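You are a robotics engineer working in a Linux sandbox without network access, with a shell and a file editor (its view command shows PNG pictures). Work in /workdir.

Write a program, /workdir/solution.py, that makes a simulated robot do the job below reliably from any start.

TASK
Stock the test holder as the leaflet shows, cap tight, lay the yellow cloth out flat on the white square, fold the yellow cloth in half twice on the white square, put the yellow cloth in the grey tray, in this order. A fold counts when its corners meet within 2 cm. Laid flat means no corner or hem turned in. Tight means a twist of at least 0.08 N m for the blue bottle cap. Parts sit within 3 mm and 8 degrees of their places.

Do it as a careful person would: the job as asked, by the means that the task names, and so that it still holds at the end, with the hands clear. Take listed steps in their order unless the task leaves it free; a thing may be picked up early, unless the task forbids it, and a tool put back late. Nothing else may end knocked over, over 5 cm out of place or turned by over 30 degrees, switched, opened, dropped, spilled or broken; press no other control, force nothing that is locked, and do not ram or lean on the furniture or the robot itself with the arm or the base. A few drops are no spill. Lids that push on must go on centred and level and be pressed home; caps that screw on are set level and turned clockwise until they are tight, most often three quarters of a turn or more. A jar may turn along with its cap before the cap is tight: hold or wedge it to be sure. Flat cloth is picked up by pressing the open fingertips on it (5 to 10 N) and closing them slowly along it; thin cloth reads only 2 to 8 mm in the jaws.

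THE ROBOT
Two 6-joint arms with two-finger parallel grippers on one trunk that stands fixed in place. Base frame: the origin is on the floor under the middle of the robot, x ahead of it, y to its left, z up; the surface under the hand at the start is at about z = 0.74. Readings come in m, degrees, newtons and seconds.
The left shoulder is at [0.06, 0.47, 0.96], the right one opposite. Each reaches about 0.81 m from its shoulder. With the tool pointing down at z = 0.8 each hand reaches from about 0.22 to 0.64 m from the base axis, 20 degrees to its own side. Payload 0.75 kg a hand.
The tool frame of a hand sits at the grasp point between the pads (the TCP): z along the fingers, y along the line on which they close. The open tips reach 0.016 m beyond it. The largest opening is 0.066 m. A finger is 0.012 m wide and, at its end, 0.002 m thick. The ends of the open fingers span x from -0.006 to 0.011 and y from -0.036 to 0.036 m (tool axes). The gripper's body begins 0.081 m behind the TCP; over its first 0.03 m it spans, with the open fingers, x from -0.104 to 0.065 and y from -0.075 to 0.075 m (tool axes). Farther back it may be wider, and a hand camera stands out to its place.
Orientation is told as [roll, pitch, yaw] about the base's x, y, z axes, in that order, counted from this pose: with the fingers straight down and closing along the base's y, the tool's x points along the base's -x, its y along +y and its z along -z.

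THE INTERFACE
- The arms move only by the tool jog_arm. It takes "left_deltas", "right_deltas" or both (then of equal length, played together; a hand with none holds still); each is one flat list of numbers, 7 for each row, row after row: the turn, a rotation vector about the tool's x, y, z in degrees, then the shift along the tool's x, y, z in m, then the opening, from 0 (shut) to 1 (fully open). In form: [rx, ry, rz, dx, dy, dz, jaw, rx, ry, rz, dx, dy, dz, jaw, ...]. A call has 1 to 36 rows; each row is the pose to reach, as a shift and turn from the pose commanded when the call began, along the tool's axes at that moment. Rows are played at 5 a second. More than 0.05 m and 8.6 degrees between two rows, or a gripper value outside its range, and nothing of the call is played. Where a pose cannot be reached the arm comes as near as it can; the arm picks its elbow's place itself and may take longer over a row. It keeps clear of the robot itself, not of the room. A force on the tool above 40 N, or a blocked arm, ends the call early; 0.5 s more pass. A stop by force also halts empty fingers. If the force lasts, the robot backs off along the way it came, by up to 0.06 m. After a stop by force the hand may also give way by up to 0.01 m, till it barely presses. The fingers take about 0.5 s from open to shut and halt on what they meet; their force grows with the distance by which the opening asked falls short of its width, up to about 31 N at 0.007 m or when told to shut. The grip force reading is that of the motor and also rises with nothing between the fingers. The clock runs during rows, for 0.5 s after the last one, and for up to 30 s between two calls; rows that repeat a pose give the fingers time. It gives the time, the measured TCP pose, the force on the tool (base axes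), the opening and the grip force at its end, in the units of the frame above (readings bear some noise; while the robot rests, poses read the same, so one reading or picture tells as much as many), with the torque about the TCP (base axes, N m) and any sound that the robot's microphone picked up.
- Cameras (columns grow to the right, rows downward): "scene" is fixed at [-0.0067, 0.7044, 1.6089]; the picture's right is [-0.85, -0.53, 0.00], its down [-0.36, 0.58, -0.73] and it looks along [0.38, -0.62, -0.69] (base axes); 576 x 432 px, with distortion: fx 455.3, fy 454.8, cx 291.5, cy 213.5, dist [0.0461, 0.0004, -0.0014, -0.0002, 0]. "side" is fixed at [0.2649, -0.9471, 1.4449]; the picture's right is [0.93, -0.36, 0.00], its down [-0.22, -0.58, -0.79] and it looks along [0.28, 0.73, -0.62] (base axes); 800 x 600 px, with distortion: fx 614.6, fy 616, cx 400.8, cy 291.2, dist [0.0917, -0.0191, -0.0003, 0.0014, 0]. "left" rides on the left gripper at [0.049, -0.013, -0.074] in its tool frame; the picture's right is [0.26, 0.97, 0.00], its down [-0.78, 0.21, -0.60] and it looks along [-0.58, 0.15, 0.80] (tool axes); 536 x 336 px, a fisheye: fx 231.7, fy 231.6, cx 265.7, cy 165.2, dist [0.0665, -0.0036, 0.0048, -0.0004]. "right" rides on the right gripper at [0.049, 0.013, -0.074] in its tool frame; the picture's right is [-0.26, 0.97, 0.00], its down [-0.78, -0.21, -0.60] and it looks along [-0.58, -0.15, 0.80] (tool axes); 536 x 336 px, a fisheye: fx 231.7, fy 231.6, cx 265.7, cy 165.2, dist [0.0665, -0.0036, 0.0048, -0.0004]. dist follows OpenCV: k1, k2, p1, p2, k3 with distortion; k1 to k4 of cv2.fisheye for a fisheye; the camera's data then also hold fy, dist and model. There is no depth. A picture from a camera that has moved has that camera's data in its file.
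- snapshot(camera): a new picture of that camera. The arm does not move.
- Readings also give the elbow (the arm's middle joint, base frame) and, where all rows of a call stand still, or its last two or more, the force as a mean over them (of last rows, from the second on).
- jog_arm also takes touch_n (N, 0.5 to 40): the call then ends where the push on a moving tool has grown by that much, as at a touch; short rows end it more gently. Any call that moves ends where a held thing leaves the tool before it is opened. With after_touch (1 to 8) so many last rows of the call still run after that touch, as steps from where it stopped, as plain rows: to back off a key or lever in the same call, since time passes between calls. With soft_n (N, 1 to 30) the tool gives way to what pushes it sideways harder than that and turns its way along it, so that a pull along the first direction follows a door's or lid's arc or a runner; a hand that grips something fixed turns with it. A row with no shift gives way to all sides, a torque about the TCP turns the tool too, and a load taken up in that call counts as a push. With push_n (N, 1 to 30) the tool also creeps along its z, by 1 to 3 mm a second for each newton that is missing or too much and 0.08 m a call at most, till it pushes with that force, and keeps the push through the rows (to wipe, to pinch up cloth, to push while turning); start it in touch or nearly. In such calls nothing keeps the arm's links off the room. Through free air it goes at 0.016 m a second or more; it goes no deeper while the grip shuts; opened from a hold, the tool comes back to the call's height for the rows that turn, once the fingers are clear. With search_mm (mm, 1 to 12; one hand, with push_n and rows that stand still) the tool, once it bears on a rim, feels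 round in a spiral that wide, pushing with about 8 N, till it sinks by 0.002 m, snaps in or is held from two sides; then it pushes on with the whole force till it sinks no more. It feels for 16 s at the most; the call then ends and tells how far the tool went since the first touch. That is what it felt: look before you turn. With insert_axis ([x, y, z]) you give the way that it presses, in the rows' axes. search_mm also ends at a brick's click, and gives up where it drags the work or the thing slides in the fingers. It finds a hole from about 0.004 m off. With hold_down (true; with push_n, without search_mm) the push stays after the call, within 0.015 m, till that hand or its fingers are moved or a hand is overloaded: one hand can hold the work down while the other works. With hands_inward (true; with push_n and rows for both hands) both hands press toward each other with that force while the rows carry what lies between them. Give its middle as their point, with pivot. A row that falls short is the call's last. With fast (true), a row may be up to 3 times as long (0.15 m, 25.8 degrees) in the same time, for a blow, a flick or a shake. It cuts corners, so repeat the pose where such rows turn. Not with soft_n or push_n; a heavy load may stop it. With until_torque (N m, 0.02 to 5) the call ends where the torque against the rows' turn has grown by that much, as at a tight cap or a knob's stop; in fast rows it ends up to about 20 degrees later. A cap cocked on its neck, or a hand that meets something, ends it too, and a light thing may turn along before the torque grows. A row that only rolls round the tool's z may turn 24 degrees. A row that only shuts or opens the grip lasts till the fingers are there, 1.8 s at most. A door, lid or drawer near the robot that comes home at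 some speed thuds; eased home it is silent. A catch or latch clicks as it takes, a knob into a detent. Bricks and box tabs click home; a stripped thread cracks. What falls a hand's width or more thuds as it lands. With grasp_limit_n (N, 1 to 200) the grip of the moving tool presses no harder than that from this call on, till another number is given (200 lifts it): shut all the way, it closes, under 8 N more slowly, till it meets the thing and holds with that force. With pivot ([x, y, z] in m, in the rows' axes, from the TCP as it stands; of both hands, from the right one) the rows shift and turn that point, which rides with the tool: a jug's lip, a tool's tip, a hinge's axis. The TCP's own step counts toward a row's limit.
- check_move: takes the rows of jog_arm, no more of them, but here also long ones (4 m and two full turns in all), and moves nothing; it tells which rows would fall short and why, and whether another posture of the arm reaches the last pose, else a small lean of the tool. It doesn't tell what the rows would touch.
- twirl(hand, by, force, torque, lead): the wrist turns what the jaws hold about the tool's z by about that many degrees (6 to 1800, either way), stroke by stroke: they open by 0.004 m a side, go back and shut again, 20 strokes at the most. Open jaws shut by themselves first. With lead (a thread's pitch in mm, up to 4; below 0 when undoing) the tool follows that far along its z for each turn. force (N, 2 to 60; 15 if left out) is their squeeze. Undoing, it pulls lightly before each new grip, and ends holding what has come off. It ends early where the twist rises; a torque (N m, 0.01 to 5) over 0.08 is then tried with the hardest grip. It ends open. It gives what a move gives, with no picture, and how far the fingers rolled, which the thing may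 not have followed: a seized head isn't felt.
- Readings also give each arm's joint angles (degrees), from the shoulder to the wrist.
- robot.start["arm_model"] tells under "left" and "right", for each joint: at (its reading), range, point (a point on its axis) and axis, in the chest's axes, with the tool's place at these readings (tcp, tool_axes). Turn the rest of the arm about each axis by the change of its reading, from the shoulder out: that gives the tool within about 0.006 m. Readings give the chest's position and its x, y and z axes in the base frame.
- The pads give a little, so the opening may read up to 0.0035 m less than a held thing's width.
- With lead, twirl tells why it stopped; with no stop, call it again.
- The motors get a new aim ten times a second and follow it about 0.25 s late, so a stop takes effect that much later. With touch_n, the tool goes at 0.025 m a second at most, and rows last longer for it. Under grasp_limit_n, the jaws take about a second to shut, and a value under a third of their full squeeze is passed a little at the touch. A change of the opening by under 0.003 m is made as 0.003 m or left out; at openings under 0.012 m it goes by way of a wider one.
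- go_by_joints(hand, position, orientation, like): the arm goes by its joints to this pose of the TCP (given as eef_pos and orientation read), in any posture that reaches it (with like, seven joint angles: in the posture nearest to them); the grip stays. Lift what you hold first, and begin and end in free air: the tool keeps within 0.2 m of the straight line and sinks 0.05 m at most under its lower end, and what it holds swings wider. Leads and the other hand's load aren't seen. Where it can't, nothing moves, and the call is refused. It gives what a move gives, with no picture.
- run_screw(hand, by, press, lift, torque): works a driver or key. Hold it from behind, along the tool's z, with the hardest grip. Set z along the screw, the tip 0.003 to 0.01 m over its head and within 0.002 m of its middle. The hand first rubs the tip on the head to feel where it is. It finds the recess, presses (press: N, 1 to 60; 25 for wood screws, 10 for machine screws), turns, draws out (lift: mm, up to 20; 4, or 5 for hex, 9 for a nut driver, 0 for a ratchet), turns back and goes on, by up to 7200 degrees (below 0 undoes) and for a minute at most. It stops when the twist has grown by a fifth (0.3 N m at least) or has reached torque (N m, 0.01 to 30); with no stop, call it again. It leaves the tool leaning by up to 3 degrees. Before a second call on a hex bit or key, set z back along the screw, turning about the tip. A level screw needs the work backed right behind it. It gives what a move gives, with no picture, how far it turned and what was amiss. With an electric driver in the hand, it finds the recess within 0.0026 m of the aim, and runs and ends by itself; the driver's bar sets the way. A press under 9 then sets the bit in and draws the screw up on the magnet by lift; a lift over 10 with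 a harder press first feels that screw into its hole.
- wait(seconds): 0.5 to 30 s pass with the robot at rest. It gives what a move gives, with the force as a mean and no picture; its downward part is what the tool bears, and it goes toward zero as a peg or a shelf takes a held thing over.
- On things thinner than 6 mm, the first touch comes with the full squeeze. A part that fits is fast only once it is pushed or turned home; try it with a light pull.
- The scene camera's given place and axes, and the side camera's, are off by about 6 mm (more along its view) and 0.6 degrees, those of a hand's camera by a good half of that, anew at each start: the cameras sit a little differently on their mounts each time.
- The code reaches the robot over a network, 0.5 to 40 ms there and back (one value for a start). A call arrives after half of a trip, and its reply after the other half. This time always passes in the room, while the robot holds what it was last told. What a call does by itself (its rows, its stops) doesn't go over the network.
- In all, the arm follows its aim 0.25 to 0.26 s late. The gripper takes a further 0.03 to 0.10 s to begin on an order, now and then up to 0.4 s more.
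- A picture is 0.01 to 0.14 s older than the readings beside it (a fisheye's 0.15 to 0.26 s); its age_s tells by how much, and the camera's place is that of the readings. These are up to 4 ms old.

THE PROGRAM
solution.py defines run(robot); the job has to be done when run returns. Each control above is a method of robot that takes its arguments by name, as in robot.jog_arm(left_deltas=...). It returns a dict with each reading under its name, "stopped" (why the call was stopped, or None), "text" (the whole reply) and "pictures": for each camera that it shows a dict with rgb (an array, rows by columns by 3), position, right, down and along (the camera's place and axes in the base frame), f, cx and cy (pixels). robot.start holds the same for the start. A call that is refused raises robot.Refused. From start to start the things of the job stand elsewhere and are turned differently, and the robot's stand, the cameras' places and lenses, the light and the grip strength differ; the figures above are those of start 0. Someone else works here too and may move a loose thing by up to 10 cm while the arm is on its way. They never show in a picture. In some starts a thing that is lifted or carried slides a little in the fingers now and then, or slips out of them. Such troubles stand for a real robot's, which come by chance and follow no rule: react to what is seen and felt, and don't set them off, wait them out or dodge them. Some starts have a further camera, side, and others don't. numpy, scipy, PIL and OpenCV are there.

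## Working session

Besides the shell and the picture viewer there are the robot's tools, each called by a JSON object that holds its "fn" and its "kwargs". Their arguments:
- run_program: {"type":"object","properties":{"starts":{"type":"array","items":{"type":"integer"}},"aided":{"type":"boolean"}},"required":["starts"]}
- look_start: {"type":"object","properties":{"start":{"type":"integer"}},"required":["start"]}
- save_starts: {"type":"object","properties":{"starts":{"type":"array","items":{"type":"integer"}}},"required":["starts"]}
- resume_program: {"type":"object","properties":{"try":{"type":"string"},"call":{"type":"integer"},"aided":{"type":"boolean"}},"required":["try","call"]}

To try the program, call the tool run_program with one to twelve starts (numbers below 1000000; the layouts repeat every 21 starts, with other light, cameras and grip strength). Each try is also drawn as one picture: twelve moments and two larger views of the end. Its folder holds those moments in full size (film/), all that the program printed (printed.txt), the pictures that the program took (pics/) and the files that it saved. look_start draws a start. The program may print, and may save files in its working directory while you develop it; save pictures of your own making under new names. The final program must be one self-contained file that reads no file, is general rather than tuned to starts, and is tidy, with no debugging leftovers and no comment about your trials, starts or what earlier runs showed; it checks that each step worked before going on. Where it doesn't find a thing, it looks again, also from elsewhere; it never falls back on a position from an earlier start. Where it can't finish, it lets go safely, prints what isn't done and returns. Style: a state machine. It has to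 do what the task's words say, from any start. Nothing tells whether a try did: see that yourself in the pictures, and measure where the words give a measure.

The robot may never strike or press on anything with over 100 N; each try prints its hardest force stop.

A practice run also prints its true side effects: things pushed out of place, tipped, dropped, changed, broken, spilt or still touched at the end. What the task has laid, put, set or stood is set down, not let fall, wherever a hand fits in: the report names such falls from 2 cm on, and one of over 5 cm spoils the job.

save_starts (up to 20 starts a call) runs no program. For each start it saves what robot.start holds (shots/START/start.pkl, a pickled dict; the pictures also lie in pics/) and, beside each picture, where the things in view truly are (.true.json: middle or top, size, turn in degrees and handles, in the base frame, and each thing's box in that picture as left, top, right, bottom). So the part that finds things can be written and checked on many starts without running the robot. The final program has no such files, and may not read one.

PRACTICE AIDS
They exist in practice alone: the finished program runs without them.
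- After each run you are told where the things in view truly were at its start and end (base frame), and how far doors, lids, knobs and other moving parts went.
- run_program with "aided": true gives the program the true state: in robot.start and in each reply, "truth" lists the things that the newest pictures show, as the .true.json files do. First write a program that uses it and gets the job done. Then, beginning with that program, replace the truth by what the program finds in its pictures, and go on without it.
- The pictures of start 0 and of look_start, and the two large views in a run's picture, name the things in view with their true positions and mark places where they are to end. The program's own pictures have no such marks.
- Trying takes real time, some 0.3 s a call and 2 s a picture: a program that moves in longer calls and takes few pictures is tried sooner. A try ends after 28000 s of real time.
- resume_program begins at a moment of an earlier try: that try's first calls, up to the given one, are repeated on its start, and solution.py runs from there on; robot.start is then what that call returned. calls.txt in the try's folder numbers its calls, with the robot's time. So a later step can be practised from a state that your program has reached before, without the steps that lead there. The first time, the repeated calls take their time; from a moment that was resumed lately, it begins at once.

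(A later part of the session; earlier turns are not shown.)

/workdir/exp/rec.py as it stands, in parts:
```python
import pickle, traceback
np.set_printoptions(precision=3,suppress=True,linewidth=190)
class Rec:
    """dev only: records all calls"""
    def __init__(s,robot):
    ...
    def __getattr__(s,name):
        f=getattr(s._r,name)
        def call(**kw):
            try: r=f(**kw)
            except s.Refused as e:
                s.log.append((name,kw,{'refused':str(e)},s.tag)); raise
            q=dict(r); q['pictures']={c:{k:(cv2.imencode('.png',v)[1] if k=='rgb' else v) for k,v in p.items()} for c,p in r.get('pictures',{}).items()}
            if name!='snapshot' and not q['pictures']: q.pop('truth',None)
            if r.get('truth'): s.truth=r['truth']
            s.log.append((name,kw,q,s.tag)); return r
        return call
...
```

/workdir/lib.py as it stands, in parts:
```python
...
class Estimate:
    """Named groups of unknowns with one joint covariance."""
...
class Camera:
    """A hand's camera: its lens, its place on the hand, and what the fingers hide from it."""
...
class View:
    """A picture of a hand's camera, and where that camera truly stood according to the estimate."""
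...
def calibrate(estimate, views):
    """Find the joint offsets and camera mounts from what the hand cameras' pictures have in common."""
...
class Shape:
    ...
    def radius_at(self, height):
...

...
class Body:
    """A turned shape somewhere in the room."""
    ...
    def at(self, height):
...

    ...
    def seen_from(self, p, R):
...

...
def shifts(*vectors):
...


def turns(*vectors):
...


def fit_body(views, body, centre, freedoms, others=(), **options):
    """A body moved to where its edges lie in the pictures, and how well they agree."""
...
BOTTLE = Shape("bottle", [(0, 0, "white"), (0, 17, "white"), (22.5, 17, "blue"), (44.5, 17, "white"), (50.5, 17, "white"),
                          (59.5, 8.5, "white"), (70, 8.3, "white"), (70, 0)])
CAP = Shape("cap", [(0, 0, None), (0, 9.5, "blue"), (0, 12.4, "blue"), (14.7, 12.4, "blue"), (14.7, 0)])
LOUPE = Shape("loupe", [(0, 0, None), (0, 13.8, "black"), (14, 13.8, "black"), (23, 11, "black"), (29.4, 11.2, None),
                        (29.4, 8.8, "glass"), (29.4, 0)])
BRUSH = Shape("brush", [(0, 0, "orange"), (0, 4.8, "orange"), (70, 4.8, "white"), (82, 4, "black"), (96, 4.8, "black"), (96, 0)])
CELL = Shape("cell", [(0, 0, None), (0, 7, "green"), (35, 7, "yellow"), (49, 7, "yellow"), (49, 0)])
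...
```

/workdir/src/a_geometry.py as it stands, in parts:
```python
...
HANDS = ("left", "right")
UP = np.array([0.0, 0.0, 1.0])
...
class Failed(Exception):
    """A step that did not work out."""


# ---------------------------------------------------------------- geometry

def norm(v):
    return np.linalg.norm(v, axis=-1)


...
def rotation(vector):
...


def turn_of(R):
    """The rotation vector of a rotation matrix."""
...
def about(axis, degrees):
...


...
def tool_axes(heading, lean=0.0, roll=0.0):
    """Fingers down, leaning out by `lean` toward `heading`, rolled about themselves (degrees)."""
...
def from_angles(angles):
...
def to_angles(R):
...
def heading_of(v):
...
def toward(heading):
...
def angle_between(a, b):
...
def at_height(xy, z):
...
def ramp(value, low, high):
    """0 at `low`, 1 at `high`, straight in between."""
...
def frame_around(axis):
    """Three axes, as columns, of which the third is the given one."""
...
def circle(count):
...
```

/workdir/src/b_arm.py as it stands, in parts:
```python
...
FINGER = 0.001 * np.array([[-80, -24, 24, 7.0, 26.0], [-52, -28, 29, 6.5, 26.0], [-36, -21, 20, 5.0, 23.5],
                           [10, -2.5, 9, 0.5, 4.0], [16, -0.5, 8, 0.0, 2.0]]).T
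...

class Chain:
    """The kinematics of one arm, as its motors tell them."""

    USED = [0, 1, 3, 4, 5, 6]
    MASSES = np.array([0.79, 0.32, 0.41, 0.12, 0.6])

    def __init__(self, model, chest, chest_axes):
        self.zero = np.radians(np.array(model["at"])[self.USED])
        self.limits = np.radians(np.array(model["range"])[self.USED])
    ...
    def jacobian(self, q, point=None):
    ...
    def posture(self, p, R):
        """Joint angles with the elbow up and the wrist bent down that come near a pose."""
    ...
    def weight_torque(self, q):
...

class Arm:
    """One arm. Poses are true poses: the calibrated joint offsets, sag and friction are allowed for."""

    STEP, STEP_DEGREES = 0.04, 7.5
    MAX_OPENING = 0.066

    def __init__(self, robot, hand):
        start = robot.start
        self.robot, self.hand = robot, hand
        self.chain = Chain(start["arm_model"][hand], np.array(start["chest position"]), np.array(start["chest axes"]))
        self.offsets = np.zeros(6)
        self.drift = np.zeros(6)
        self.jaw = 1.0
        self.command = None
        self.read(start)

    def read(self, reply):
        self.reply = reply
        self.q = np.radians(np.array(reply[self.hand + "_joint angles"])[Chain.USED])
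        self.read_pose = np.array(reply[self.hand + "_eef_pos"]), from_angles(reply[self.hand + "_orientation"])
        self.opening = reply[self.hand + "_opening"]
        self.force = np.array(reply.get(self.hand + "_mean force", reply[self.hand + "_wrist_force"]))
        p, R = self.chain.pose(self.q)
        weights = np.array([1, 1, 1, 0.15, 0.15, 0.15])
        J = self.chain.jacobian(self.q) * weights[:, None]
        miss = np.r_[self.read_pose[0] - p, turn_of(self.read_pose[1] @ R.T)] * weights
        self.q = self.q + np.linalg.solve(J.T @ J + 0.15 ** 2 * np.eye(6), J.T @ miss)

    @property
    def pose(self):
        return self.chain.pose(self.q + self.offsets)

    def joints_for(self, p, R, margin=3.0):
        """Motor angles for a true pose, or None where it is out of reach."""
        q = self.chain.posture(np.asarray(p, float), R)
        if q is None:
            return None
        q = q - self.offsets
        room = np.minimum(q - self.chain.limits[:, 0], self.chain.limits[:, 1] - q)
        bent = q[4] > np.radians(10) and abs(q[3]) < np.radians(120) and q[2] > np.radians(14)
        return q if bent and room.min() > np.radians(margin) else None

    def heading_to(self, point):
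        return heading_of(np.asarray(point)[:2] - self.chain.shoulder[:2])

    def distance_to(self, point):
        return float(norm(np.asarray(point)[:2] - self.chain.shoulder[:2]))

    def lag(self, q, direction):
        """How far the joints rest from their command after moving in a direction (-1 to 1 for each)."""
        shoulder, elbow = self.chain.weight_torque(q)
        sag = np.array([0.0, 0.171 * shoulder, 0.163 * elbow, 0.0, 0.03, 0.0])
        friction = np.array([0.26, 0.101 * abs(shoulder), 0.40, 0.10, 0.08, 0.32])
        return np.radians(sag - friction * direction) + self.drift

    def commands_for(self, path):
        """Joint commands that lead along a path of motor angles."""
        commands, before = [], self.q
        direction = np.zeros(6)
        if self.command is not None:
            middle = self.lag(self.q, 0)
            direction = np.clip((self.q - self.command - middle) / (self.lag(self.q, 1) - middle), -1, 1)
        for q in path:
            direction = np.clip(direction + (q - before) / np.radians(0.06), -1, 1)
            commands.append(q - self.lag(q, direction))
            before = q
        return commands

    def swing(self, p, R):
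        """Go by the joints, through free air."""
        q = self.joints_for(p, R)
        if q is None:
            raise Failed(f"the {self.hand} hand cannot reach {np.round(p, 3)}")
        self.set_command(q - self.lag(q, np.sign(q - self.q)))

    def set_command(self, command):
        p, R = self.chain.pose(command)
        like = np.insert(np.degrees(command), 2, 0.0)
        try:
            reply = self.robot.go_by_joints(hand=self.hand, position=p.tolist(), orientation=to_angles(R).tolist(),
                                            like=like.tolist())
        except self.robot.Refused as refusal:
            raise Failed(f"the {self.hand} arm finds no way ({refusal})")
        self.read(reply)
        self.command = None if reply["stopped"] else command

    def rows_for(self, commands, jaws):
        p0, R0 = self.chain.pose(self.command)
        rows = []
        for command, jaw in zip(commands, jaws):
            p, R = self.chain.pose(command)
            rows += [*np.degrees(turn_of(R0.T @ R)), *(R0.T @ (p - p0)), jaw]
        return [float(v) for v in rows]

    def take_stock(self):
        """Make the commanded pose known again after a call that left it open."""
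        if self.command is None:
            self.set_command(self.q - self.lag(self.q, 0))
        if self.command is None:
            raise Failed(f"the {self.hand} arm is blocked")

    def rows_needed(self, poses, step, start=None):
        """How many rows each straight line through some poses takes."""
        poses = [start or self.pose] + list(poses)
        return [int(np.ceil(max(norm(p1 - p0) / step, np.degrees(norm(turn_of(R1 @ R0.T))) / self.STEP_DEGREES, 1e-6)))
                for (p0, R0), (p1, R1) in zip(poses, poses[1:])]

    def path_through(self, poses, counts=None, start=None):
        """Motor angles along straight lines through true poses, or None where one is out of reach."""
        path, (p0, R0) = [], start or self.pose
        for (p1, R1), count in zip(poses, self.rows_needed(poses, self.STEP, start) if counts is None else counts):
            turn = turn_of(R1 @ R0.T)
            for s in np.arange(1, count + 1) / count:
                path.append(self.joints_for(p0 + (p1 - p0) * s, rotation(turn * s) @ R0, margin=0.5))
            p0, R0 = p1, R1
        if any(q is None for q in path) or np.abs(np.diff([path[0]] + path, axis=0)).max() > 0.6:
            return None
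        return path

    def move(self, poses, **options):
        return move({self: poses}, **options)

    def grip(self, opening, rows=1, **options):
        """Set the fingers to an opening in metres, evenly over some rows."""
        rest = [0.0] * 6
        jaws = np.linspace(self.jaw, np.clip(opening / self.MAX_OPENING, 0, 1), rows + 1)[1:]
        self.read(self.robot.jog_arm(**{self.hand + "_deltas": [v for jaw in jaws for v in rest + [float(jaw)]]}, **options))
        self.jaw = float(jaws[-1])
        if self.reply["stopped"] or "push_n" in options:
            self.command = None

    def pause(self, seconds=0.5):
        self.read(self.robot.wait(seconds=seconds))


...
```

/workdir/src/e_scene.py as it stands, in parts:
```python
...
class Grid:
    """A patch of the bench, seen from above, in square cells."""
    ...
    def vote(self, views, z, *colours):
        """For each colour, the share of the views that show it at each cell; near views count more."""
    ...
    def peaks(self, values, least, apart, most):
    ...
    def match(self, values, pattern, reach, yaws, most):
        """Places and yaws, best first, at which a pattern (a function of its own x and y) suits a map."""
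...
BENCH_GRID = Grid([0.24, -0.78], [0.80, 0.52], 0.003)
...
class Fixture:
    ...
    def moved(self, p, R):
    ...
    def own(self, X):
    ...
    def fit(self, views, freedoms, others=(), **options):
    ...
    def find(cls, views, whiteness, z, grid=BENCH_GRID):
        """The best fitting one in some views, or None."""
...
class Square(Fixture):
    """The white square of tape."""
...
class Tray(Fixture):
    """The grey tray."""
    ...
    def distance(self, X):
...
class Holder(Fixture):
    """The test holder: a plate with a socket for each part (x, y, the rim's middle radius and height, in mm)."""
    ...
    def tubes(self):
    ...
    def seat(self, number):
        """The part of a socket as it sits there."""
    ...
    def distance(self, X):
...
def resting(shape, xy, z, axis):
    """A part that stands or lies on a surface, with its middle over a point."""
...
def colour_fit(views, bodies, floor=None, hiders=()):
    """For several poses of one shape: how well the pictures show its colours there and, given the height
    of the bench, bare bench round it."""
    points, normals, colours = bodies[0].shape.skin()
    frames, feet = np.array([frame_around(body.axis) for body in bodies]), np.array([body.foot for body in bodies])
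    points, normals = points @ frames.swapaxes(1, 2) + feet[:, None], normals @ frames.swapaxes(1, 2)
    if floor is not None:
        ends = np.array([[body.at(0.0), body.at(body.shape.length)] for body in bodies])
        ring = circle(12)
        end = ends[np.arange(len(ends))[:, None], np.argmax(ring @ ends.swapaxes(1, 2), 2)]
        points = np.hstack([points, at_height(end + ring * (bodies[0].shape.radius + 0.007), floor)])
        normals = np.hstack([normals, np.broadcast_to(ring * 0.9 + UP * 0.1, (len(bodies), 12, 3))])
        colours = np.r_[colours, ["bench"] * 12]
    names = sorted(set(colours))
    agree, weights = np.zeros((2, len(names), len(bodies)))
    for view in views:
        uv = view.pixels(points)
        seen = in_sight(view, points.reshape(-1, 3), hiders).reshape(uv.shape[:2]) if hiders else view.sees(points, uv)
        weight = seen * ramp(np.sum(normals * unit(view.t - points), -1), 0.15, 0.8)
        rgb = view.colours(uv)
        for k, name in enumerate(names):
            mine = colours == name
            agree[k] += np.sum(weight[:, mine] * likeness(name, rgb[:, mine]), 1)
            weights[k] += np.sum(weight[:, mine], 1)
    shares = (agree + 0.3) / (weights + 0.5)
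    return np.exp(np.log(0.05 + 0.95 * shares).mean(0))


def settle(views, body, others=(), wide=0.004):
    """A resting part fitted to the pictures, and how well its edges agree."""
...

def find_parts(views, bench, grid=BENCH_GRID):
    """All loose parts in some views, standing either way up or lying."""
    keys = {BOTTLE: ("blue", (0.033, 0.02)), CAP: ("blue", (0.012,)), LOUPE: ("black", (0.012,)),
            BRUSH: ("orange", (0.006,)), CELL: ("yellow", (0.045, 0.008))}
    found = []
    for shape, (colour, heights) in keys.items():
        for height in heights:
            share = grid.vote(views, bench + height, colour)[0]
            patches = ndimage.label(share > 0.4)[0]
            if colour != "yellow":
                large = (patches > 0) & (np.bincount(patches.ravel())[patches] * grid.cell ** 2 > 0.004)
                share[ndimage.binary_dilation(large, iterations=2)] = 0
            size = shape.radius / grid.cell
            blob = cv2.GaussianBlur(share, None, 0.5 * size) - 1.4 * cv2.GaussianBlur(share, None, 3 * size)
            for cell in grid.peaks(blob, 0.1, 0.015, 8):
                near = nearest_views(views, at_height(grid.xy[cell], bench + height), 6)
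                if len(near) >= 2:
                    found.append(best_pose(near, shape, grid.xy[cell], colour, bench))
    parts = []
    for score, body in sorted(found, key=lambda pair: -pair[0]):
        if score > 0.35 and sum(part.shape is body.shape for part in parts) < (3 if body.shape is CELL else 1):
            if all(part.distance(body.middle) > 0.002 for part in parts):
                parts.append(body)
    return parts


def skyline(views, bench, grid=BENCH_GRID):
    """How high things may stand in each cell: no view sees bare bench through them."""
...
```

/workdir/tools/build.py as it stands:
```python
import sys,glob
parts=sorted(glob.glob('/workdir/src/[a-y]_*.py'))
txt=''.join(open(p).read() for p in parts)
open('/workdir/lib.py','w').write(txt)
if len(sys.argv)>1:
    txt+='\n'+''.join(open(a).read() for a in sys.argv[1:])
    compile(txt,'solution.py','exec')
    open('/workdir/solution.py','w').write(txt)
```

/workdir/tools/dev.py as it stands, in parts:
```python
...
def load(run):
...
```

View /workdir/view/a.png

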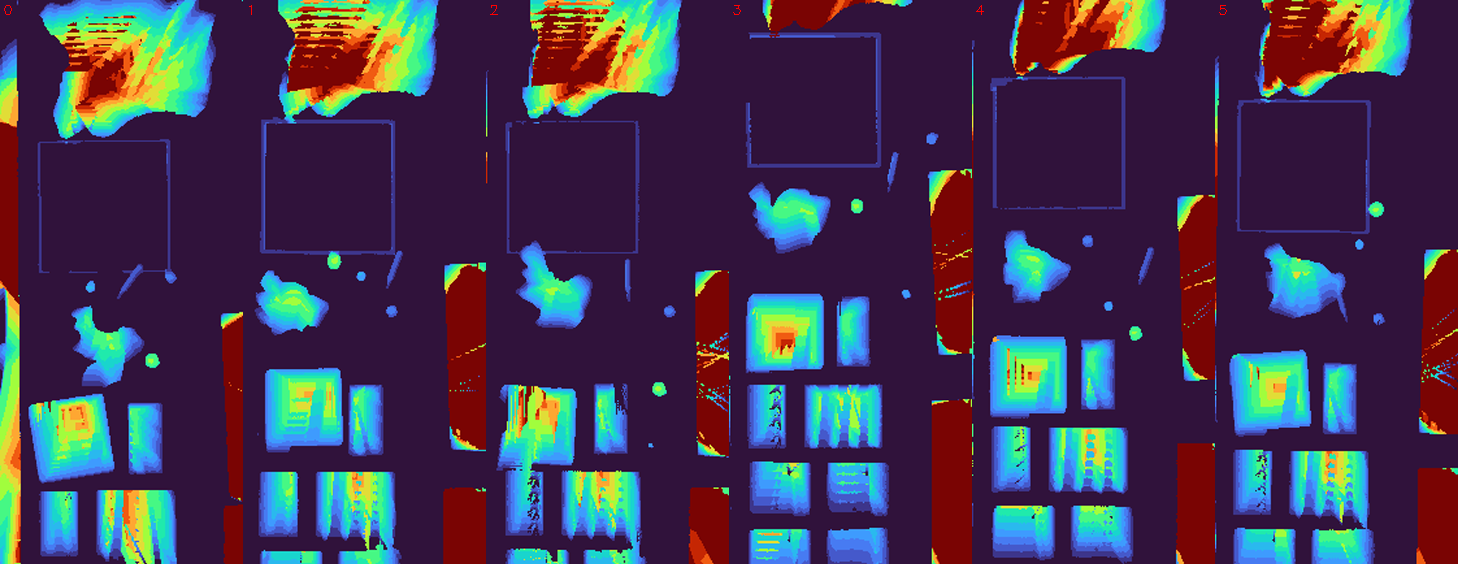

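```bash
cd /workdir && python3 - <<'E'
s=open('src/b_arm.py').read()
a=s.index("class Arm:")
s=s[:a]+'''class Arm:
    """One arm. Poses are true poses: the calibrated joint offsets, sag and friction are allowed for."""

    STEP, STEP_DEGREES = 0.04, 7.5
    MAX_OPENING = 0.066

    def __init__(self, robot, hand):
        start = robot.start
        self.robot, self.hand = robot, hand
        self.chain = Chain(start["arm_model"][hand], np.array(start["chest position"]), np.array(start["chest axes"]))
        self.offsets, self.trim = np.zeros(6), np.zeros(6)
        self.jaw = 1.0
        self.read(start, astray=True)

    def read(self, reply, astray=False):
        """Take in a reply; `astray` tells that the call has left the commanded pose unknown."""
        self.reply = reply
        self.opening, self.squeeze = reply[self.hand + "_opening"], reply[self.hand + "_gripper_force"]
        self.force = np.array(reply.get(self.hand + "_mean force", reply[self.hand + "_wrist_force"]))
        q = np.radians(np.array(reply[self.hand + "_joint angles"])[Chain.USED])
        p, R = self.chain.pose(q)
        weights = np.array([1, 1, 1, 0.15, 0.15, 0.15])
        J = self.chain.jacobian(q) * weights[:, None]
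        miss = np.r_[reply[self.hand + "_eef_pos"] - p, turn_of(from_angles(reply[self.hand + "_orientation"]) @ R.T)] * weights
        self.q = q + np.linalg.solve(J.T @ J + 0.15 ** 2 * np.eye(6), J.T @ miss)
        if astray or reply.get("stopped"):
            self.command, self.astray = self.q - self.lag(self.q, 0), True

    @property
    def pose(self):
        return self.chain.pose(self.q + self.offsets)

    def joints_for(self, p, R, margin=3.0):
        """Motor angles for a true pose, or None where it is out of reach."""
        q = self.chain.posture(np.asarray(p, float), R)
        if q is None:
            return None
        q = q - self.offsets
        low, high = np.maximum(self.chain.limits[:, 0], np.radians([-180, -180, 11, -123, 7, -180])), self.chain.limits[:, 1]
        return q if min((q - low).min(), (high - q).min(), np.radians(123) - q[3]) > np.radians(margin) else None

    def strain(self, q):
        """A cost for postures near the ends of the arm's range."""
        elbow, twist, bend, roll = np.abs(np.degrees(q[2:]))
        return ramp(elbow, 45, 14) + ramp(bend, 30, 10) + 0.4 * ramp(twist, 20, 120) + 0.3 * ramp(roll, 0, 180) ** 2

    def heading_to(self, point):
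        return heading_of(np.asarray(point)[:2] - self.chain.shoulder[:2])

    def distance_to(self, point):
        return norm(np.asarray(point)[..., :2] - self.chain.shoulder[:2])

    def lag(self, q, direction):
        """How far the joints rest from their command after moving in a direction (-1 to 1 for each)."""
        shoulder, elbow = self.chain.weight_torque(q)
        sag = np.array([0.0, 0.171 * shoulder, 0.163 * elbow, 0.0, 0.03, 0.0])
        friction = np.array([0.26, 0.101 * abs(shoulder), 0.40, 0.10, 0.08, 0.32])
        return np.radians(sag - friction * direction) + self.trim

    def commands_for(self, path):
        """Joint commands that lead along a path of motor angles."""
        commands, before, middle = [], self.q, self.lag(self.q, 0)
        direction = np.clip((self.q - self.command - middle) / (self.lag(self.q, 1) - middle), -1, 1)
        for q in path:
            direction = np.clip(direction + (q - before) / np.radians(0.06), -1, 1)
            commands.append(q - self.lag(q, direction))
            before = q
        return commands

    def swing(self, q):
        """Go by the joints, through free air; the commanded pose is known afterwards."""
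        command = q - self.lag(q, np.clip((q - self.q) / np.radians(0.06), -1, 1))
        p, R = self.chain.pose(command)
        try:
            reply = self.robot.go_by_joints(hand=self.hand, position=p.tolist(), orientation=to_angles(R).tolist(),
                                            like=np.insert(np.degrees(command), 2, 0.0).tolist())
        except self.robot.Refused as refusal:
            raise Failed(f"the {self.hand} arm finds no way ({refusal})")
        self.command, self.astray = command, False
        self.read(reply)

    def rows_for(self, commands, jaws):
        p0, R0 = self.chain.pose(self.command)
        rows = []
        for command, jaw in zip(commands, jaws):
            p, R = self.chain.pose(command)
            rows += [*np.degrees(turn_of(R0.T @ R)), *(R0.T @ (p - p0)), jaw]
        return [float(v) for v in rows]

    def rows_needed(self, poses, step, start=None):
        """How many rows each straight line through some poses takes."""
        poses = [start or self.pose] + list(poses)
        return [int(np.ceil(max(norm(p1 - p0) / step, np.degrees(norm(turn_of(R1 @ R0.T))) / self.STEP_DEGREES, 1e-6)))
                for (p0, R0), (p1, R1) in zip(poses, poses[1:])]

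    def path_through(self, poses, counts=None, start=None):
        """Motor angles along straight lines through true poses, or None where one is out of reach."""
        path, (p0, R0) = [], start or self.pose
        for (p1, R1), count in zip(poses, self.rows_needed(poses, self.STEP, start) if counts is None else counts):
            turn = turn_of(R1 @ R0.T)
            for s in np.arange(1, count + 1) / count:
                path.append(self.joints_for(p0 + (p1 - p0) * s, rotation(turn * s) @ R0, margin=-2.0))
            p0, R0 = p1, R1
        if any(q is None for q in path) or np.abs(np.diff([path[0]] + path, axis=0)).max() > 0.6:
            return None
        return path

    def move(self, poses, **options):
        return move({self: poses}, **options)

    def shift(self, vector, **options):
        p, R = self.pose
        return self.move([(p + vector, R)], **options)

    def aim(self, own, goal, within=0.0003):
        """Bring a point that rides with the tool over a goal, by the wrist alone, whose joints stick least."""
        for _ in range(4):
            p, R = self.pose
            miss = (goal - p - R @ own)[:2]
            if norm(miss) < within:
                break
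            J = self.chain.jacobian(self.q + self.offsets, p + R @ own)[:2, 3:5]
            change = np.zeros(6)
            change[3:5] = np.linalg.solve(J.T @ J + 0.015 ** 2 * np.eye(2), J.T @ miss)
            slack = self.commands_for([self.q + change])[0] - self.command
            play({self: [self.command + np.where(change * slack > change ** 2, slack, change) * (change != 0)]})

    def grip(self, opening, rows=1, **options):
        """Set the fingers to an opening in metres, evenly over some rows."""
        jaws = np.linspace(self.jaw, np.clip(opening / self.MAX_OPENING, 0, 1), rows + 1)[1:]
        deltas = [v for jaw in jaws for v in [0.0] * 6 + [float(jaw)]]
        self.jaw = float(jaws[-1])
        self.read(self.robot.jog_arm(**{self.hand + "_deltas": deltas}, **options), astray="push_n" in options)

    def press(self, force, rows=3, **options):
        """Creep straight down until the tool pushes with a force."""
        self.grip(self.jaw * self.MAX_OPENING, rows, push_n=force, **options)

    def pause(self, seconds=0.5):
        self.read(self.robot.wait(seconds=seconds))


def play(commands, opening=None, **options):
    """Run joint commands of one arm, or of both side by side; tells whether nothing stopped them."""
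    arms = list(commands)
    given = np.array([[arm.command] + list(commands[arm]) for arm in arms]).swapaxes(0, 1)
    rows = []
    for before, after in zip(given, given[1:]):
        count = max(arm.rows_needed([arm.chain.pose(b)], 0.045, arm.chain.pose(a))[0] for arm, a, b in zip(arms, before, after))
        rows += [before + (after - before) * (k + 1) / count for k in range(count)]
    jaws = [np.linspace(arm.jaw, arm.jaw if opening is None else min(opening / arm.MAX_OPENING, 1), len(rows) + 1)[1:] for arm in arms]
    for k in range(0, len(rows), 36):
        part = np.array(rows[k:k + 36])
        reply = arms[0].robot.jog_arm(**{arm.hand + "_deltas": arm.rows_for(part[:, n], jaws[n][k:k + 36])
                                         for n, arm in enumerate(arms)}, **options)
        for n, arm in enumerate(arms):
            arm.command, arm.jaw = part[-1, n], float(jaws[n][k:k + 36][-1])
            arm.read(reply, astray="push_n" in options)
        if reply["stopped"]:
            return False
    return True


def move(ways, step=Arm.STEP, rest=0, **options):
    """Lead one hand, or both side by side, along straight lines through true poses."""
    counts = np.max([arm.rows_needed(poses, step) for arm, poses in ways.items()], axis=0)
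    commands = {}
    for arm, poses in ways.items():
        path = arm.path_through(poses, counts)
        if path is None:
            raise Failed(f"the {arm.hand} hand has no straight way to {np.round(poses[-1][0], 3)}")
        commands[arm] = arm.commands_for(path + path[-1:] * rest)
    return play(commands, **options)

'''
s=s.replace('''class Chain:''','''def hand_points(opening):
    """Points all over a hand, in tool axes, and the room that each should keep."""
    fingers = [[x, side * (y + opening / 2), z] for z in (0.016, 0.01, 0.002, -0.008, -0.02, -0.036, -0.052, -0.07)
               for low, high, *faces in [[np.interp(z, FINGER[0], column) for column in FINGER[1:]]]
               for x in np.linspace(low, high, 4) for y in faces for side in (-1, 1)]
    blocks = [((-25, 25), range(-75, 76, 25), (-78, -103)), ((40, 65), (-25, 0, 25), (-70, -97)),
              ((-108, -85, -60), (-28, 0, 28), (-98, -140)), ((-38, 0, 38), (-38, 0, 38), (-140, -200))]
    body = 0.001 * np.array([point for block in blocks for point in itertools.product(*block)])
    return np.vstack([fingers, body]), np.r_[np.zeros(len(fingers)), np.full(len(body), 0.008)]


class Chain:''',1)
open('src/b_arm.py','w').write(s)

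s=open('src/e_scene.py').read()
s=s.replace('''def find_parts(views, bench, grid=BENCH_GRID):
    """All loose parts in some views, standing either way up or lying."""''','''def find_parts(views, bench, taken, grid=BENCH_GRID):
    """All loose parts in some views, standing either way up or lying, outside the cells that other things take."""''')
s=s.replace('''            patches = ndimage.label(share > 0.4)[0]
            if colour != "yellow":
                large = (patches > 0) & (np.bincount(patches.ravel())[patches] * grid.cell ** 2 > 0.004)
                share[ndimage.binary_dilation(large, iterations=2)] = 0
''','')
s=s.replace("grid.peaks(blob, 0.1, 0.015, 8)","grid.peaks(blob * ~taken, 0.1, 0.015, 8)")
open('src/e_scene.py','w').write(s)
E
cat > src/f_room.py <<'E'


# ---------------------------------------------------------------- the workplace

class Workplace:
    """What is known of the bench, and the means to look at it and to get about over it."""

    BENCH_GUESS = 0.74
    # Places to look from: x, y, z, heading, lean and roll of the hand.
    SURVEY = {
        "right": [(0.42, -0.50, 1.02, 0, 0, 0), (0.54, -0.44, 0.93, 5, 0, 50), (0.60, -0.42, 0.98, 5, 10, -40),
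                  (0.42, -0.30, 0.95, -20, 25, 0), (0.56, -0.26, 0.94, 25, 0, -70), (0.40, -0.33, 0.96, 65, 25, -20),
                  (0.34, -0.22, 1.03, 40, 0, -20), (0.56, -0.18, 1.0, 30, 10, 10), (0.54, -0.10, 0.95, 35, 15, 120),
                  (0.45, -0.02, 0.94, 50, 15, -50)],
        "left": [(0.40, 0.38, 1.03, -15, 0, 0), (0.52, 0.30, 0.94, -20, 0, -60), (0.58, 0.22, 1.0, -25, 10, 30),
                 (0.40, 0.24, 0.95, 10, 25, 0), (0.36, 0.16, 1.03, -45, 0, 20), (0.42, 0.26, 0.95, -75, 25, 20),
                 (0.53, 0.10, 0.96, -35, 15, -120), (0.46, 0.03, 0.94, -48, 15, 45), (0.52, 0.08, 1.0, -40, 15, 0)],
    }

    def __init__(self, robot):
        self.robot, self.estimate = robot, Estimate()
        self.arms = [Arm(robot, hand) for hand in HANDS]
        self.cameras = {arm: Camera(arm, robot.start["pictures"][arm.hand], self.estimate) for arm in self.arms}
        self.bench, self.calibrated = self.BENCH_GUESS, False
        self.holder = self.tray = self.square = None
        self.loose, self.seated = [], {}
        self.clutter, self.heap = np.zeros((2,) + BENCH_GRID.shape)

    def look(self, arm):
        arm.pause()
        return View(self.cameras[arm], self.robot.snapshot(camera=arm.hand)["pictures"][arm.hand])

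    def bodies(self, without=None):
        known = self.loose + list(self.seated.values()) + (self.holder.tubes if self.holder else [])
        return [body for body in known if body is not without]

    def room_at(self, X, without=None, cloth=True):
        """How far points lie from everything but the bench top itself."""
        heights = BENCH_GRID.read(np.maximum(self.clutter, self.heap * cloth), X)
        room = np.where(heights > 0.002, X[..., 2] - self.bench - heights, 0.1)
        low, high = X.reshape(-1, 3).min(0) - 0.08, X.reshape(-1, 3).max(0) + 0.08
        near = [body for body in self.bodies(without) if np.all((low < body.middle) & (body.middle < high))]
        for thing in near + [fixture for fixture in (self.holder, self.tray) if fixture]:
            room = np.minimum(room, thing.distance(X))
        return room

    def clearance(self, poses, opening, without=None, held=None, cloth=True):
        """The least room that a hand, with what it holds, has in each of some poses."""
        points, margins = hand_points(opening)
        if held:
            skin = held.shape.skin()[0] @ frame_around(held.axis).T + held.foot
            points, margins = np.vstack([points, skin]), np.r_[margins, np.full(len(skin), 0.004)]
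        X = points @ np.array([R.T for _, R in poses]) + np.array([p for p, _ in poses])[:, None]
        over_bench = np.where(margins > 0, X[..., 2] - self.bench, 0.1)
        return (np.minimum(self.room_at(X, without, cloth), over_bench) - margins).min(1)

    def travel(self, arm, pose, held=None, opening=None, least_rise=0.0):
        """Take a hand to a pose, going over whatever is in the way."""
        here, goal = arm.pose, arm.joints_for(*pose, margin=0.0)
        if goal is None:
            raise Failed(f"the {arm.hand} hand cannot reach {np.round(pose[0], 3)}")
        wide = max(arm.opening, opening or 0.0)
        for level in min(here[0][2], pose[0][2]) + np.arange(0.0, 0.3, 0.02):
            up = self.raised(arm, here, max(level - here[0][2], least_rise))
            down = self.raised(arm, pose, level - pose[0][2])[::-1]
            first, last = ([arm.q] + up)[-1], (down + [goal])[0]
            across = [first + (last - first) * s for s in np.linspace(0, 1, 4 + int(np.abs(last - first).max() / 0.08))]
            room = self.clearance([arm.chain.pose(q + arm.offsets) for q in across], wide, held=held)
            ends = np.minimum(np.arange(len(room)), np.arange(len(room))[::-1])
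            if np.all(room > np.minimum(0.005 * (1 + ends), 0.02)):
                break
        else:
            raise Failed(f"the {arm.hand} hand finds no clear way")
        if arm.astray or not held:
            if up:
                play({arm: arm.commands_for(up)})
            up = []
            if not held and self.swing_is_safe(first, last, arm):
                if opening is not None and abs(opening - arm.opening) > 0.002:
                    arm.grip(opening)
                arm.swing(last)
                first = last
            elif arm.astray:
                arm.swing(arm.q)
        count = arm.rows_needed([arm.chain.pose(last)], 0.035, arm.chain.pose(first))[0]
        count = max(count, int(np.abs(last - first).max() / 0.13))
        path = up + [first + (last - first) * s for s in np.arange(1, count + 1) / count] + down[1:] + [goal]
        if np.abs(np.array(path) - arm.q).max() > 0.02 or opening is not None and abs(opening - arm.opening) > 0.002:
            if not play({arm: arm.commands_for(path)}, opening):
                raise Failed(f"the {arm.hand} arm was stopped on its way: {arm.reply['stopped']}")

    def swing_is_safe(self, first, last, arm):
        return min(arm.chain.pose(q)[0][2] for q in (first, last)) > self.bench + 0.18

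    @staticmethod
    def raised(arm, pose, rise):
        """Motor angles that lift a pose, drawing it in where the reach runs out."""
        path, (p, R) = [], pose
        for _ in range(int(np.ceil(rise / 0.02 - 0.1))):
            p = p + UP * 0.02
            for inward in np.arange(0.0, 0.03, 0.004):
                q = arm.joints_for(p - toward(arm.heading_to(p)) * inward, R, margin=0.0)
                if q is not None:
                    p = p - toward(arm.heading_to(p)) * inward
                    path.append(q)
                    break
        return path

    def park(self, arm):
        side = np.sign(arm.chain.shoulder[1])
        pose = np.array([0.36, 0.52 * side, self.bench + 0.26]), tool_axes(10 * side)
        if norm(arm.pose[0] - pose[0]) > 0.16:
            self.travel(arm, pose, opening=arm.MAX_OPENING)

    def other(self, arm):
        return self.arms[1 - self.arms.index(arm)]

    def look_round(self):
        views = []
        for arm in self.arms:
            self.park(self.other(arm))
            for x, y, z, *angles in self.SURVEY[arm.hand]:
                self.travel(arm, (np.array([x, y, z]), tool_axes(*angles)), opening=arm.MAX_OPENING)
                views.append(self.look(arm))
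        return views

    def survey(self, views):
        """Calibrate the arms, the first time, and find everything on the bench."""
        if not self.calibrated:
            agreeing = calibrate(self.estimate, views)
            if np.median(agreeing) < 15:
                raise Failed("the pictures have too little in common to calibrate the arms")
            for arm in self.arms:
                arm.offsets = self.estimate[arm.hand + " joints"]
            for view in views:
                del view.depth
            self.calibrated = True
        grid = BENCH_GRID
        whiteness = grid.vote(views, self.bench + 0.012, "white")[0]
        self.holder = self.holder or Holder.find(views, whiteness, self.bench)
        self.square = self.square or Square.find(views, grid.vote(views, self.bench, "white")[0], self.bench)
        self.tray = Tray.find(views, whiteness, self.bench)
        if not (self.holder and self.square and self.tray):
            raise Failed("the holder, the square or the tray is not to be seen")
        self.bench = (self.holder.origin[2] + self.square.origin[2]) / 2
        heights, floor = skyline(views, self.bench), at_height(grid.xy, self.bench)
        large = ndimage.binary_opening(heights > 0.01, np.ones((15, 15)))
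        cloth = ndimage.binary_opening(grid.vote(views, self.bench + 0.01, "yellow")[0] > 0.6, np.ones((5, 5)))
        in_holder = self.holder.distance(floor) < 0.004
        in_tray = np.abs(self.tray.own(floor)[..., :2]).max(-1) < Tray.HALF + 0.004
        modelled = ndimage.binary_dilation(in_holder | in_tray | cloth, iterations=6)
        large = ndimage.binary_dilation(large & ~modelled, iterations=2)
        self.loose = find_parts(views, self.bench, large | in_holder)
        self.clutter = ndimage.maximum_filter(heights * large * ~modelled, 3)
        self.heap = heights * ndimage.binary_dilation(cloth, iterations=1)
E
cat > src/g_parts.py <<'E'


# ---------------------------------------------------------------- handling the parts

PAD = np.array([0.003, 0.0, 0.011])
GRIP_HEIGHT = {BOTTLE: 0.038, CAP: 0.008, LOUPE: 0.025, BRUSH: 0.056, CELL: 0.036}


def hold(shape, angle):
    """A part between the pads, in tool axes, with its top turned by an angle from the wrist toward the tool's x."""
    axis = about("y", -angle) @ -UP
    pad = PAD * [shape is not CAP, 1, 1]
    return Body(shape, pad - axis * GRIP_HEIGHT[shape], axis)


def pose_holding(held, body, spin):
    """The tool's pose that puts a held part where a body is, spun about the body's axis by so many degrees."""
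    R = frame_around(body.axis) @ about("z", spin) @ frame_around(held.axis).T
    return body.foot - R @ held.foot, R


def pose_near(held, body, R):
    """The tool's pose that puts a held part where a body is, with the least turn from given axes."""
    R = rotation(np.cross(R @ held.axis, body.axis)) @ R
    return body.foot - R @ held.foot, R


class Transfer:
    """One carry of a part: the arm, the tool's poses at both ends, and where the part is to go."""

    def __init__(self, arm, part, target, pick, place):
        self.arm, self.part, self.target, self.pick, self.place = arm, part, target, pick, place


class Planner:
    """Chooses how to take a part and where to put it, by way of the bench where it cannot go straight home."""

    ANGLES = (0, 15, -15, 30, -30, 45, -45, 55, -55, 70, -70, 90, -90, 110, -110, 125, -125, 135, -135, 150, -150)

    def __init__(self, place, part, goal):
        self.place, self.part, self.goal, self.known = place, part, goal, {}

    def best_pose(self, arm, body, angle):
        """The cost and the tool's pose of the best way to have a part there in a certain hold."""
        if (arm, body, angle) not in self.known:
            self.known[arm, body, angle] = self.search(arm, body, angle)
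        return self.known[arm, body, angle]

    def search(self, arm, body, angle):
        held, options = hold(body.shape, angle), []
        opening = 2 * body.shape.radius + (0.008 if body is self.goal else 0.012)
        for spin in range(0, 360, 10):
            p, R = pose_holding(held, body, spin)
            if R[2, 2] > -0.55 or abs(R[2, 1]) > 0.2:
                continue
            tips = p[2] + hand_points(opening)[0][:16] @ R[2]
            p = p + UP * max(self.place.bench + 0.001 - tips.min(), 0.0)
            joints = [arm.joints_for(p + UP * rise, R) for rise in (0.0, 0.05)]
            if all(q is not None for q in joints):
                options.append((max(map(arm.strain, joints)) + 3 * abs(R[2, 1]), (p, R)))
        if not options:
            return np.inf, None
        poses = [(p + UP * rise, R) for _, (p, R) in options for rise in (0.0, 0.015, 0.035)]
        room = self.place.clearance(poses, opening, without=self.part).reshape(-1, 3).min(1)
        costs = np.where(room > 0.0015, [cost for cost, _ in options] + 2 * ramp(room, 0.009, 0.0015), np.inf)
        return costs.min(), options[np.argmin(costs)][1]

    def transfer(self, source, target):
        """The cost and the best way of one carry."""
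        best = np.inf, None
        for arm in self.place.arms:
            if max(arm.distance_to(source.middle), arm.distance_to(target.middle)) > 0.76:
                continue
            for angle in self.ANGLES[:1] if target is self.goal and target.shape is CAP else self.ANGLES:
                leans = [abs(abs(angle) - angle_between(body.axis, UP)) for body in (source, target)]
                cost = sum((lean / 45) ** 2 for lean in leans)
                if max(leans) < 56 and cost < best[0]:
                    ends = []
                    for body in (target, source):
                        more, pose = self.best_pose(arm, body, angle) if cost < best[0] else (np.inf, None)
                        cost, ends = cost + more, [pose] + ends
                    if cost < best[0]:
                        best = cost, Transfer(arm, source, target, *ends)
        return best

    def free_spots(self):
        """Bare places on the bench, those that suit the arm at the holder first."""
        place, grid = self.place, Grid([0.32, -0.5], [0.62, 0.3], 0.03)
        spots = grid.xy.reshape(-1, 2)
        around = np.vstack([circle(12) * radius for radius in (0.0, 0.018, 0.036, 0.05)])
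        free = place.room_at(at_height(spots[:, None] + around[:, :2], place.bench + 0.004), self.part).min(1) > 0.004
        free &= np.abs(place.tray.own(at_height(spots, 0.0))[:, :2]).max(1) > Tray.HALF
        main = min(place.arms, key=lambda arm: arm.distance_to(self.goal.foot))
        reached = np.any([(arm.distance_to(spots) < 0.72) & (arm.distance_to(self.part.middle) < 0.76) for arm in place.arms], 0)
        spots = spots[free & reached]
        cost = np.abs(main.distance_to(spots) - 0.48) + 0.15 * norm(spots - self.part.middle[:2])
        return spots[np.argsort(cost)], main

    def next_transfer(self):
        direct = self.transfer(self.part, self.goal)
        if direct[0] < 4.5:
            return direct[1]
        spots, main = self.free_spots()
        shape, options, tried = self.part.shape, [(direct[0] - 2, direct[1])], []
        for spot in spots:
            if any(norm(spot - other) < 0.04 for other in tried):
                continue
            tried.append(spot)
            lying = [toward(main.heading_to(spot) + turn) for turn in (180, 140, 220, 90, 270)]
            for axes in ([] if shape is BRUSH else [[UP]]) + ([lying] if self.part.axis[2] < 0.5 else []):
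                for axis in axes:
                    target = resting(shape, spot, self.place.bench, axis)
                    cost, first = self.transfer(self.part, target)
                    gain = main.distance_to(self.part.middle) - main.distance_to(spot) + 0.3 * (axis[2] - self.part.axis[2])
                    if first:
                        rest = self.transfer(target, self.goal)[0]
                        options.append((0.5 * cost + (rest if rest < np.inf else 10 - gain if gain > 0.03 else np.inf), first))
            if sum(cost < 10 for cost, _ in options) >= 4 or len(tried) > 14:
                break
        cost, best = min(options, key=lambda option: option[0])
        if cost == np.inf:
            raise Failed(f"no hand can get at the {shape.name}")
        return best


def pick_up(place, transfer):
    """Look at a part from close by, take it and lift it. Gives the part as it lies in the hand."""
    arm, part, (p, R) = transfer.arm, transfer.part, transfer.pick
    shape = part.shape
    opening = 2 * shape.radius + 0.012
    top = max(part.at(0)[2], part.at(shape.length)[2]) + shape.radius * (abs(part.axis[2]) < 0.5)
    rise = min(max(top + 0.028 - p[2], 0.04), 0.05)
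    place.park(place.other(arm))
    place.travel(arm, (p + UP * rise, R), opening=max(opening, 0.04))
    view = place.look(arm)
    others = place.bodies(without=part)
    seen, met = settle([view], part, others)
    if met * colour_fit([view], [seen], hiders=others)[0] < 0.3:
        raise Moved(f"the {shape.name} is not where it was")
    p, R = pose_near(part.seen_from(p, R), seen, R)
    arm.move([(p + UP * rise * 0.6, R)], opening=opening)
    if not arm.move([(p, R)], step=0.015):
        raise Moved(f"something is in the way of the {shape.name}")
    arm.aim(np.zeros(3), p, within=0.0006)
    arm.grip(0.0, rows=3)
    place.loose.remove(part)
    width = 2 * shape.radius_at(GRIP_HEIGHT[shape] - 0.004)
    if not width - 0.006 < arm.opening < width + 0.004:
        arm.grip(opening)
        raise Moved(f"the fingers did not find the {shape.name}")
    held = seen.seen_from(*arm.pose)
    return Body(shape, held.foot * [1, 0, 1], held.axis * [1, 0, 1])


def check_hold(place, arm, held):
    """Look at the part in the hand. Gives the view, and the part as it lies there now."""
    view = place.look(arm)
    p, R = view.tool
    freedoms = shifts(R[:, 0] * 0.002, R[:, 1] * 0.0005, R[:, 2] * 0.002) + turns(R[:, 1] * 3, R[:, 0] * 1.0)
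    seen, met = fit_body([view], held.moved(p, R), p + R @ PAD, freedoms, reaches=(0.004, 0.002, 0.001, 0.0006))
    return view, seen.seen_from(p, R), met
E
python3 - <<'E'
s=open('/workdir/src/a_geometry.py').read()
s=s.replace('''    """A step that did not work out."""
''','''    """A step that did not work out."""


class Moved(Failed):
    """Something is not where it was last seen."""
''')
open('/workdir/src/a_geometry.py','w').write(s)
E
cat > exp/ses.py <<'E'
import os,re,sys,time
def session(rb):
    """dev: a workplace, surveyed or taken from the cache"""
    sys.stdout=open('out.txt','w',buffering=1)
    st=int(re.search(r'start(\d+)',os.getcwd()).group(1)); f=f'/workdir/cal/w{st}.pkl'
    if os.path.exists(f):
        c=pickle.load(open(f,'rb')); rb.start=c['start']; W=Workplace(rb); W.estimate.x,W.estimate.cov=c['x'],c['cov']; W.calibrated=True
        for a in W.arms: a.offsets=W.estimate[a.hand+' joints']
        W.bench,W.clutter,W.heap=c['bench'],c['clutter'],c['heap']
        W.holder,W.tray,W.square=[k(*v) for k,v in zip((Holder,Tray,Square),c['fix'])]
        W.loose=[Body({s.name:s for s in GRIP_HEIGHT}[n],f_,a_) for n,f_,a_ in c['loose']]
        r=rb.wait(seconds=0.5)
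        for a in W.arms: a.read(r,astray=True); a.jaw=float(np.clip(a.opening/0.066,0,1)) if a.squeeze<3 else 0.0
    else:
        W=Workplace(rb); rb.tag='survey'; W.survey(W.look_round()); rb.tag=''
        s=dict(rb.start)
        pickle.dump(dict(start=s,x=W.estimate.x,cov=W.estimate.cov,bench=W.bench,clutter=W.clutter,heap=W.heap,fix=[(k.origin,k.axes) for k in (W.holder,W.tray,W.square)],loose=[(b.shape.name,b.foot,b.axis) for b in W.loose]),open(f,'wb'))
    print('start',st,'bench',round(W.bench,4),[(b.shape.name,b.middle.round(3).tolist()) for b in W.loose])
    return W
def thing(rb,name):
    r=[t for t in rb.truth or [] if t['name']==name]
    return r[0] if r else None
NAMES={'bottle':'cleaner bottle','loupe':'black loupe','cap':'blue bottle cap','cell':'green test cell','brush':'orange brush'}
def true_of(rb,b):
    r=[t for t in rb.truth or [] if t['name']==NAMES[b.shape.name]]
    if not r: return None
    t=min(r,key=lambda t:norm(t['centre']-b.middle)); return t['centre'],t['tilt'],t['yaw'],t['foot_top_z']
def show(a,label=''):
    r=a.reply; p,R=a.pose
    print('  ',label,'t',r['t'],'p',(p*1e3).round(1),'F',a.force.round(1),'open',a.opening,'gf',a.squeeze,r['stopped'] or '')
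E
cat > exp/e3.py <<'E'
def main(rb):
    W=session(rb)
    for k in range(6):
        goal=W.holder.seat(k); tube=W.holder.tubes[k]
        for attempt in range(3):
            part=min([b for b in W.loose if b.shape is goal.shape],key=lambda b:norm(b.middle-goal.foot))
            t0=time.process_time(); T=Planner(W,part,goal).next_transfer(); a=T.arm
            print(goal.shape.name,a.hand,'direct' if T.target is goal else T.target.middle,'lean',[round(angle_between(x[1][:,2],-UP)) for x in (T.pick,T.place)],'cpu',round(time.process_time()-t0,1))
            rb.tag='pick'; held=pick_up(W,T); show(a,'grip'); print('   held',held.foot*1e3,held.axis)
            rim=tube.at(tube.shape.length) if T.target is goal else T.target.foot
            def over(h): return pose_near(held,Body(goal.shape,rim+UP*h,T.target.axis),T.place[1])
            W.travel(a,over(0.014),held=held,least_rise=0.02)
            rb.tag='hold'; view,h2,met=check_hold(W,a,held); print('   seen',h2.foot*1e3,h2.axis,round(met,2),'true',true_of(rb,h2.moved(*a.pose)),h2.moved(*a.pose).middle); held=h2
            if T.target is goal:
                H,met=W.holder.fit([view],shifts([.002,0,0],[0,.002,0],[0,0,.0005])+turns(UP*.3),others=W.bodies()[:-6]+[held.moved(*view.tool)],reaches=(.003,.0015,.001))
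                rim2=H.tubes[k].at(tube.shape.length); print('   holder',(rim2-rim)*1e3,round(met,2)); rim=rim2
                def err(): return ((held.moved(*a.pose).foot-rim)*1e3).round(1)
                a.move([over(0.005)],step=0.005); print('   over',err(),end=' '); t=a.reply['t']
                a.aim(held.foot,rim); print('aimed',err(),round(a.reply['t']-t,1))
                a.shift(-UP*(held.moved(*a.pose).foot[2]-rim[2]+0.005),step=0.004); print('   in',err(),a.force)
                if err()[2]>-2:
                    a.press(8,search_mm=4,insert_axis=(a.pose[1].T@-UP).tolist()); print('   search',err(),a.force,a.reply['stopped'],[l for l in a.reply['text'].split('\n') if not re.match(r'(t|left_|right_|chest)',l)])
                a.shift(-UP*(held.moved(*a.pose).foot[2]-(rim[2]-tube.shape.length+Holder.PLATE)+0.002),step=0.008); print('   home',err(),a.force,true_of(rb,goal))
            else:
                a.move([over(-0.001)],step=0.006); print('   down',held.moved(*a.pose).foot-rim)
            b=held.moved(*a.pose); a.grip(2*goal.shape.radius+0.008,rows=2); a.shift(UP*0.05,step=0.02)
            rb.tag='check'; view=W.look(a); print('   after',true_of(rb,b),T.target.middle)
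            if T.target is goal: W.seated[k]=goal; break
            W.loose.append(T.target)
E
sed -i "s/if r.get('truth'): s.truth=r\['truth'\]/if r.get('truth'): s.truth=r['truth']/" exp/rec.py
python3 tools/build.py exp/rec.py exp/ses.py exp/e3.py
```

```text
(no output)
```

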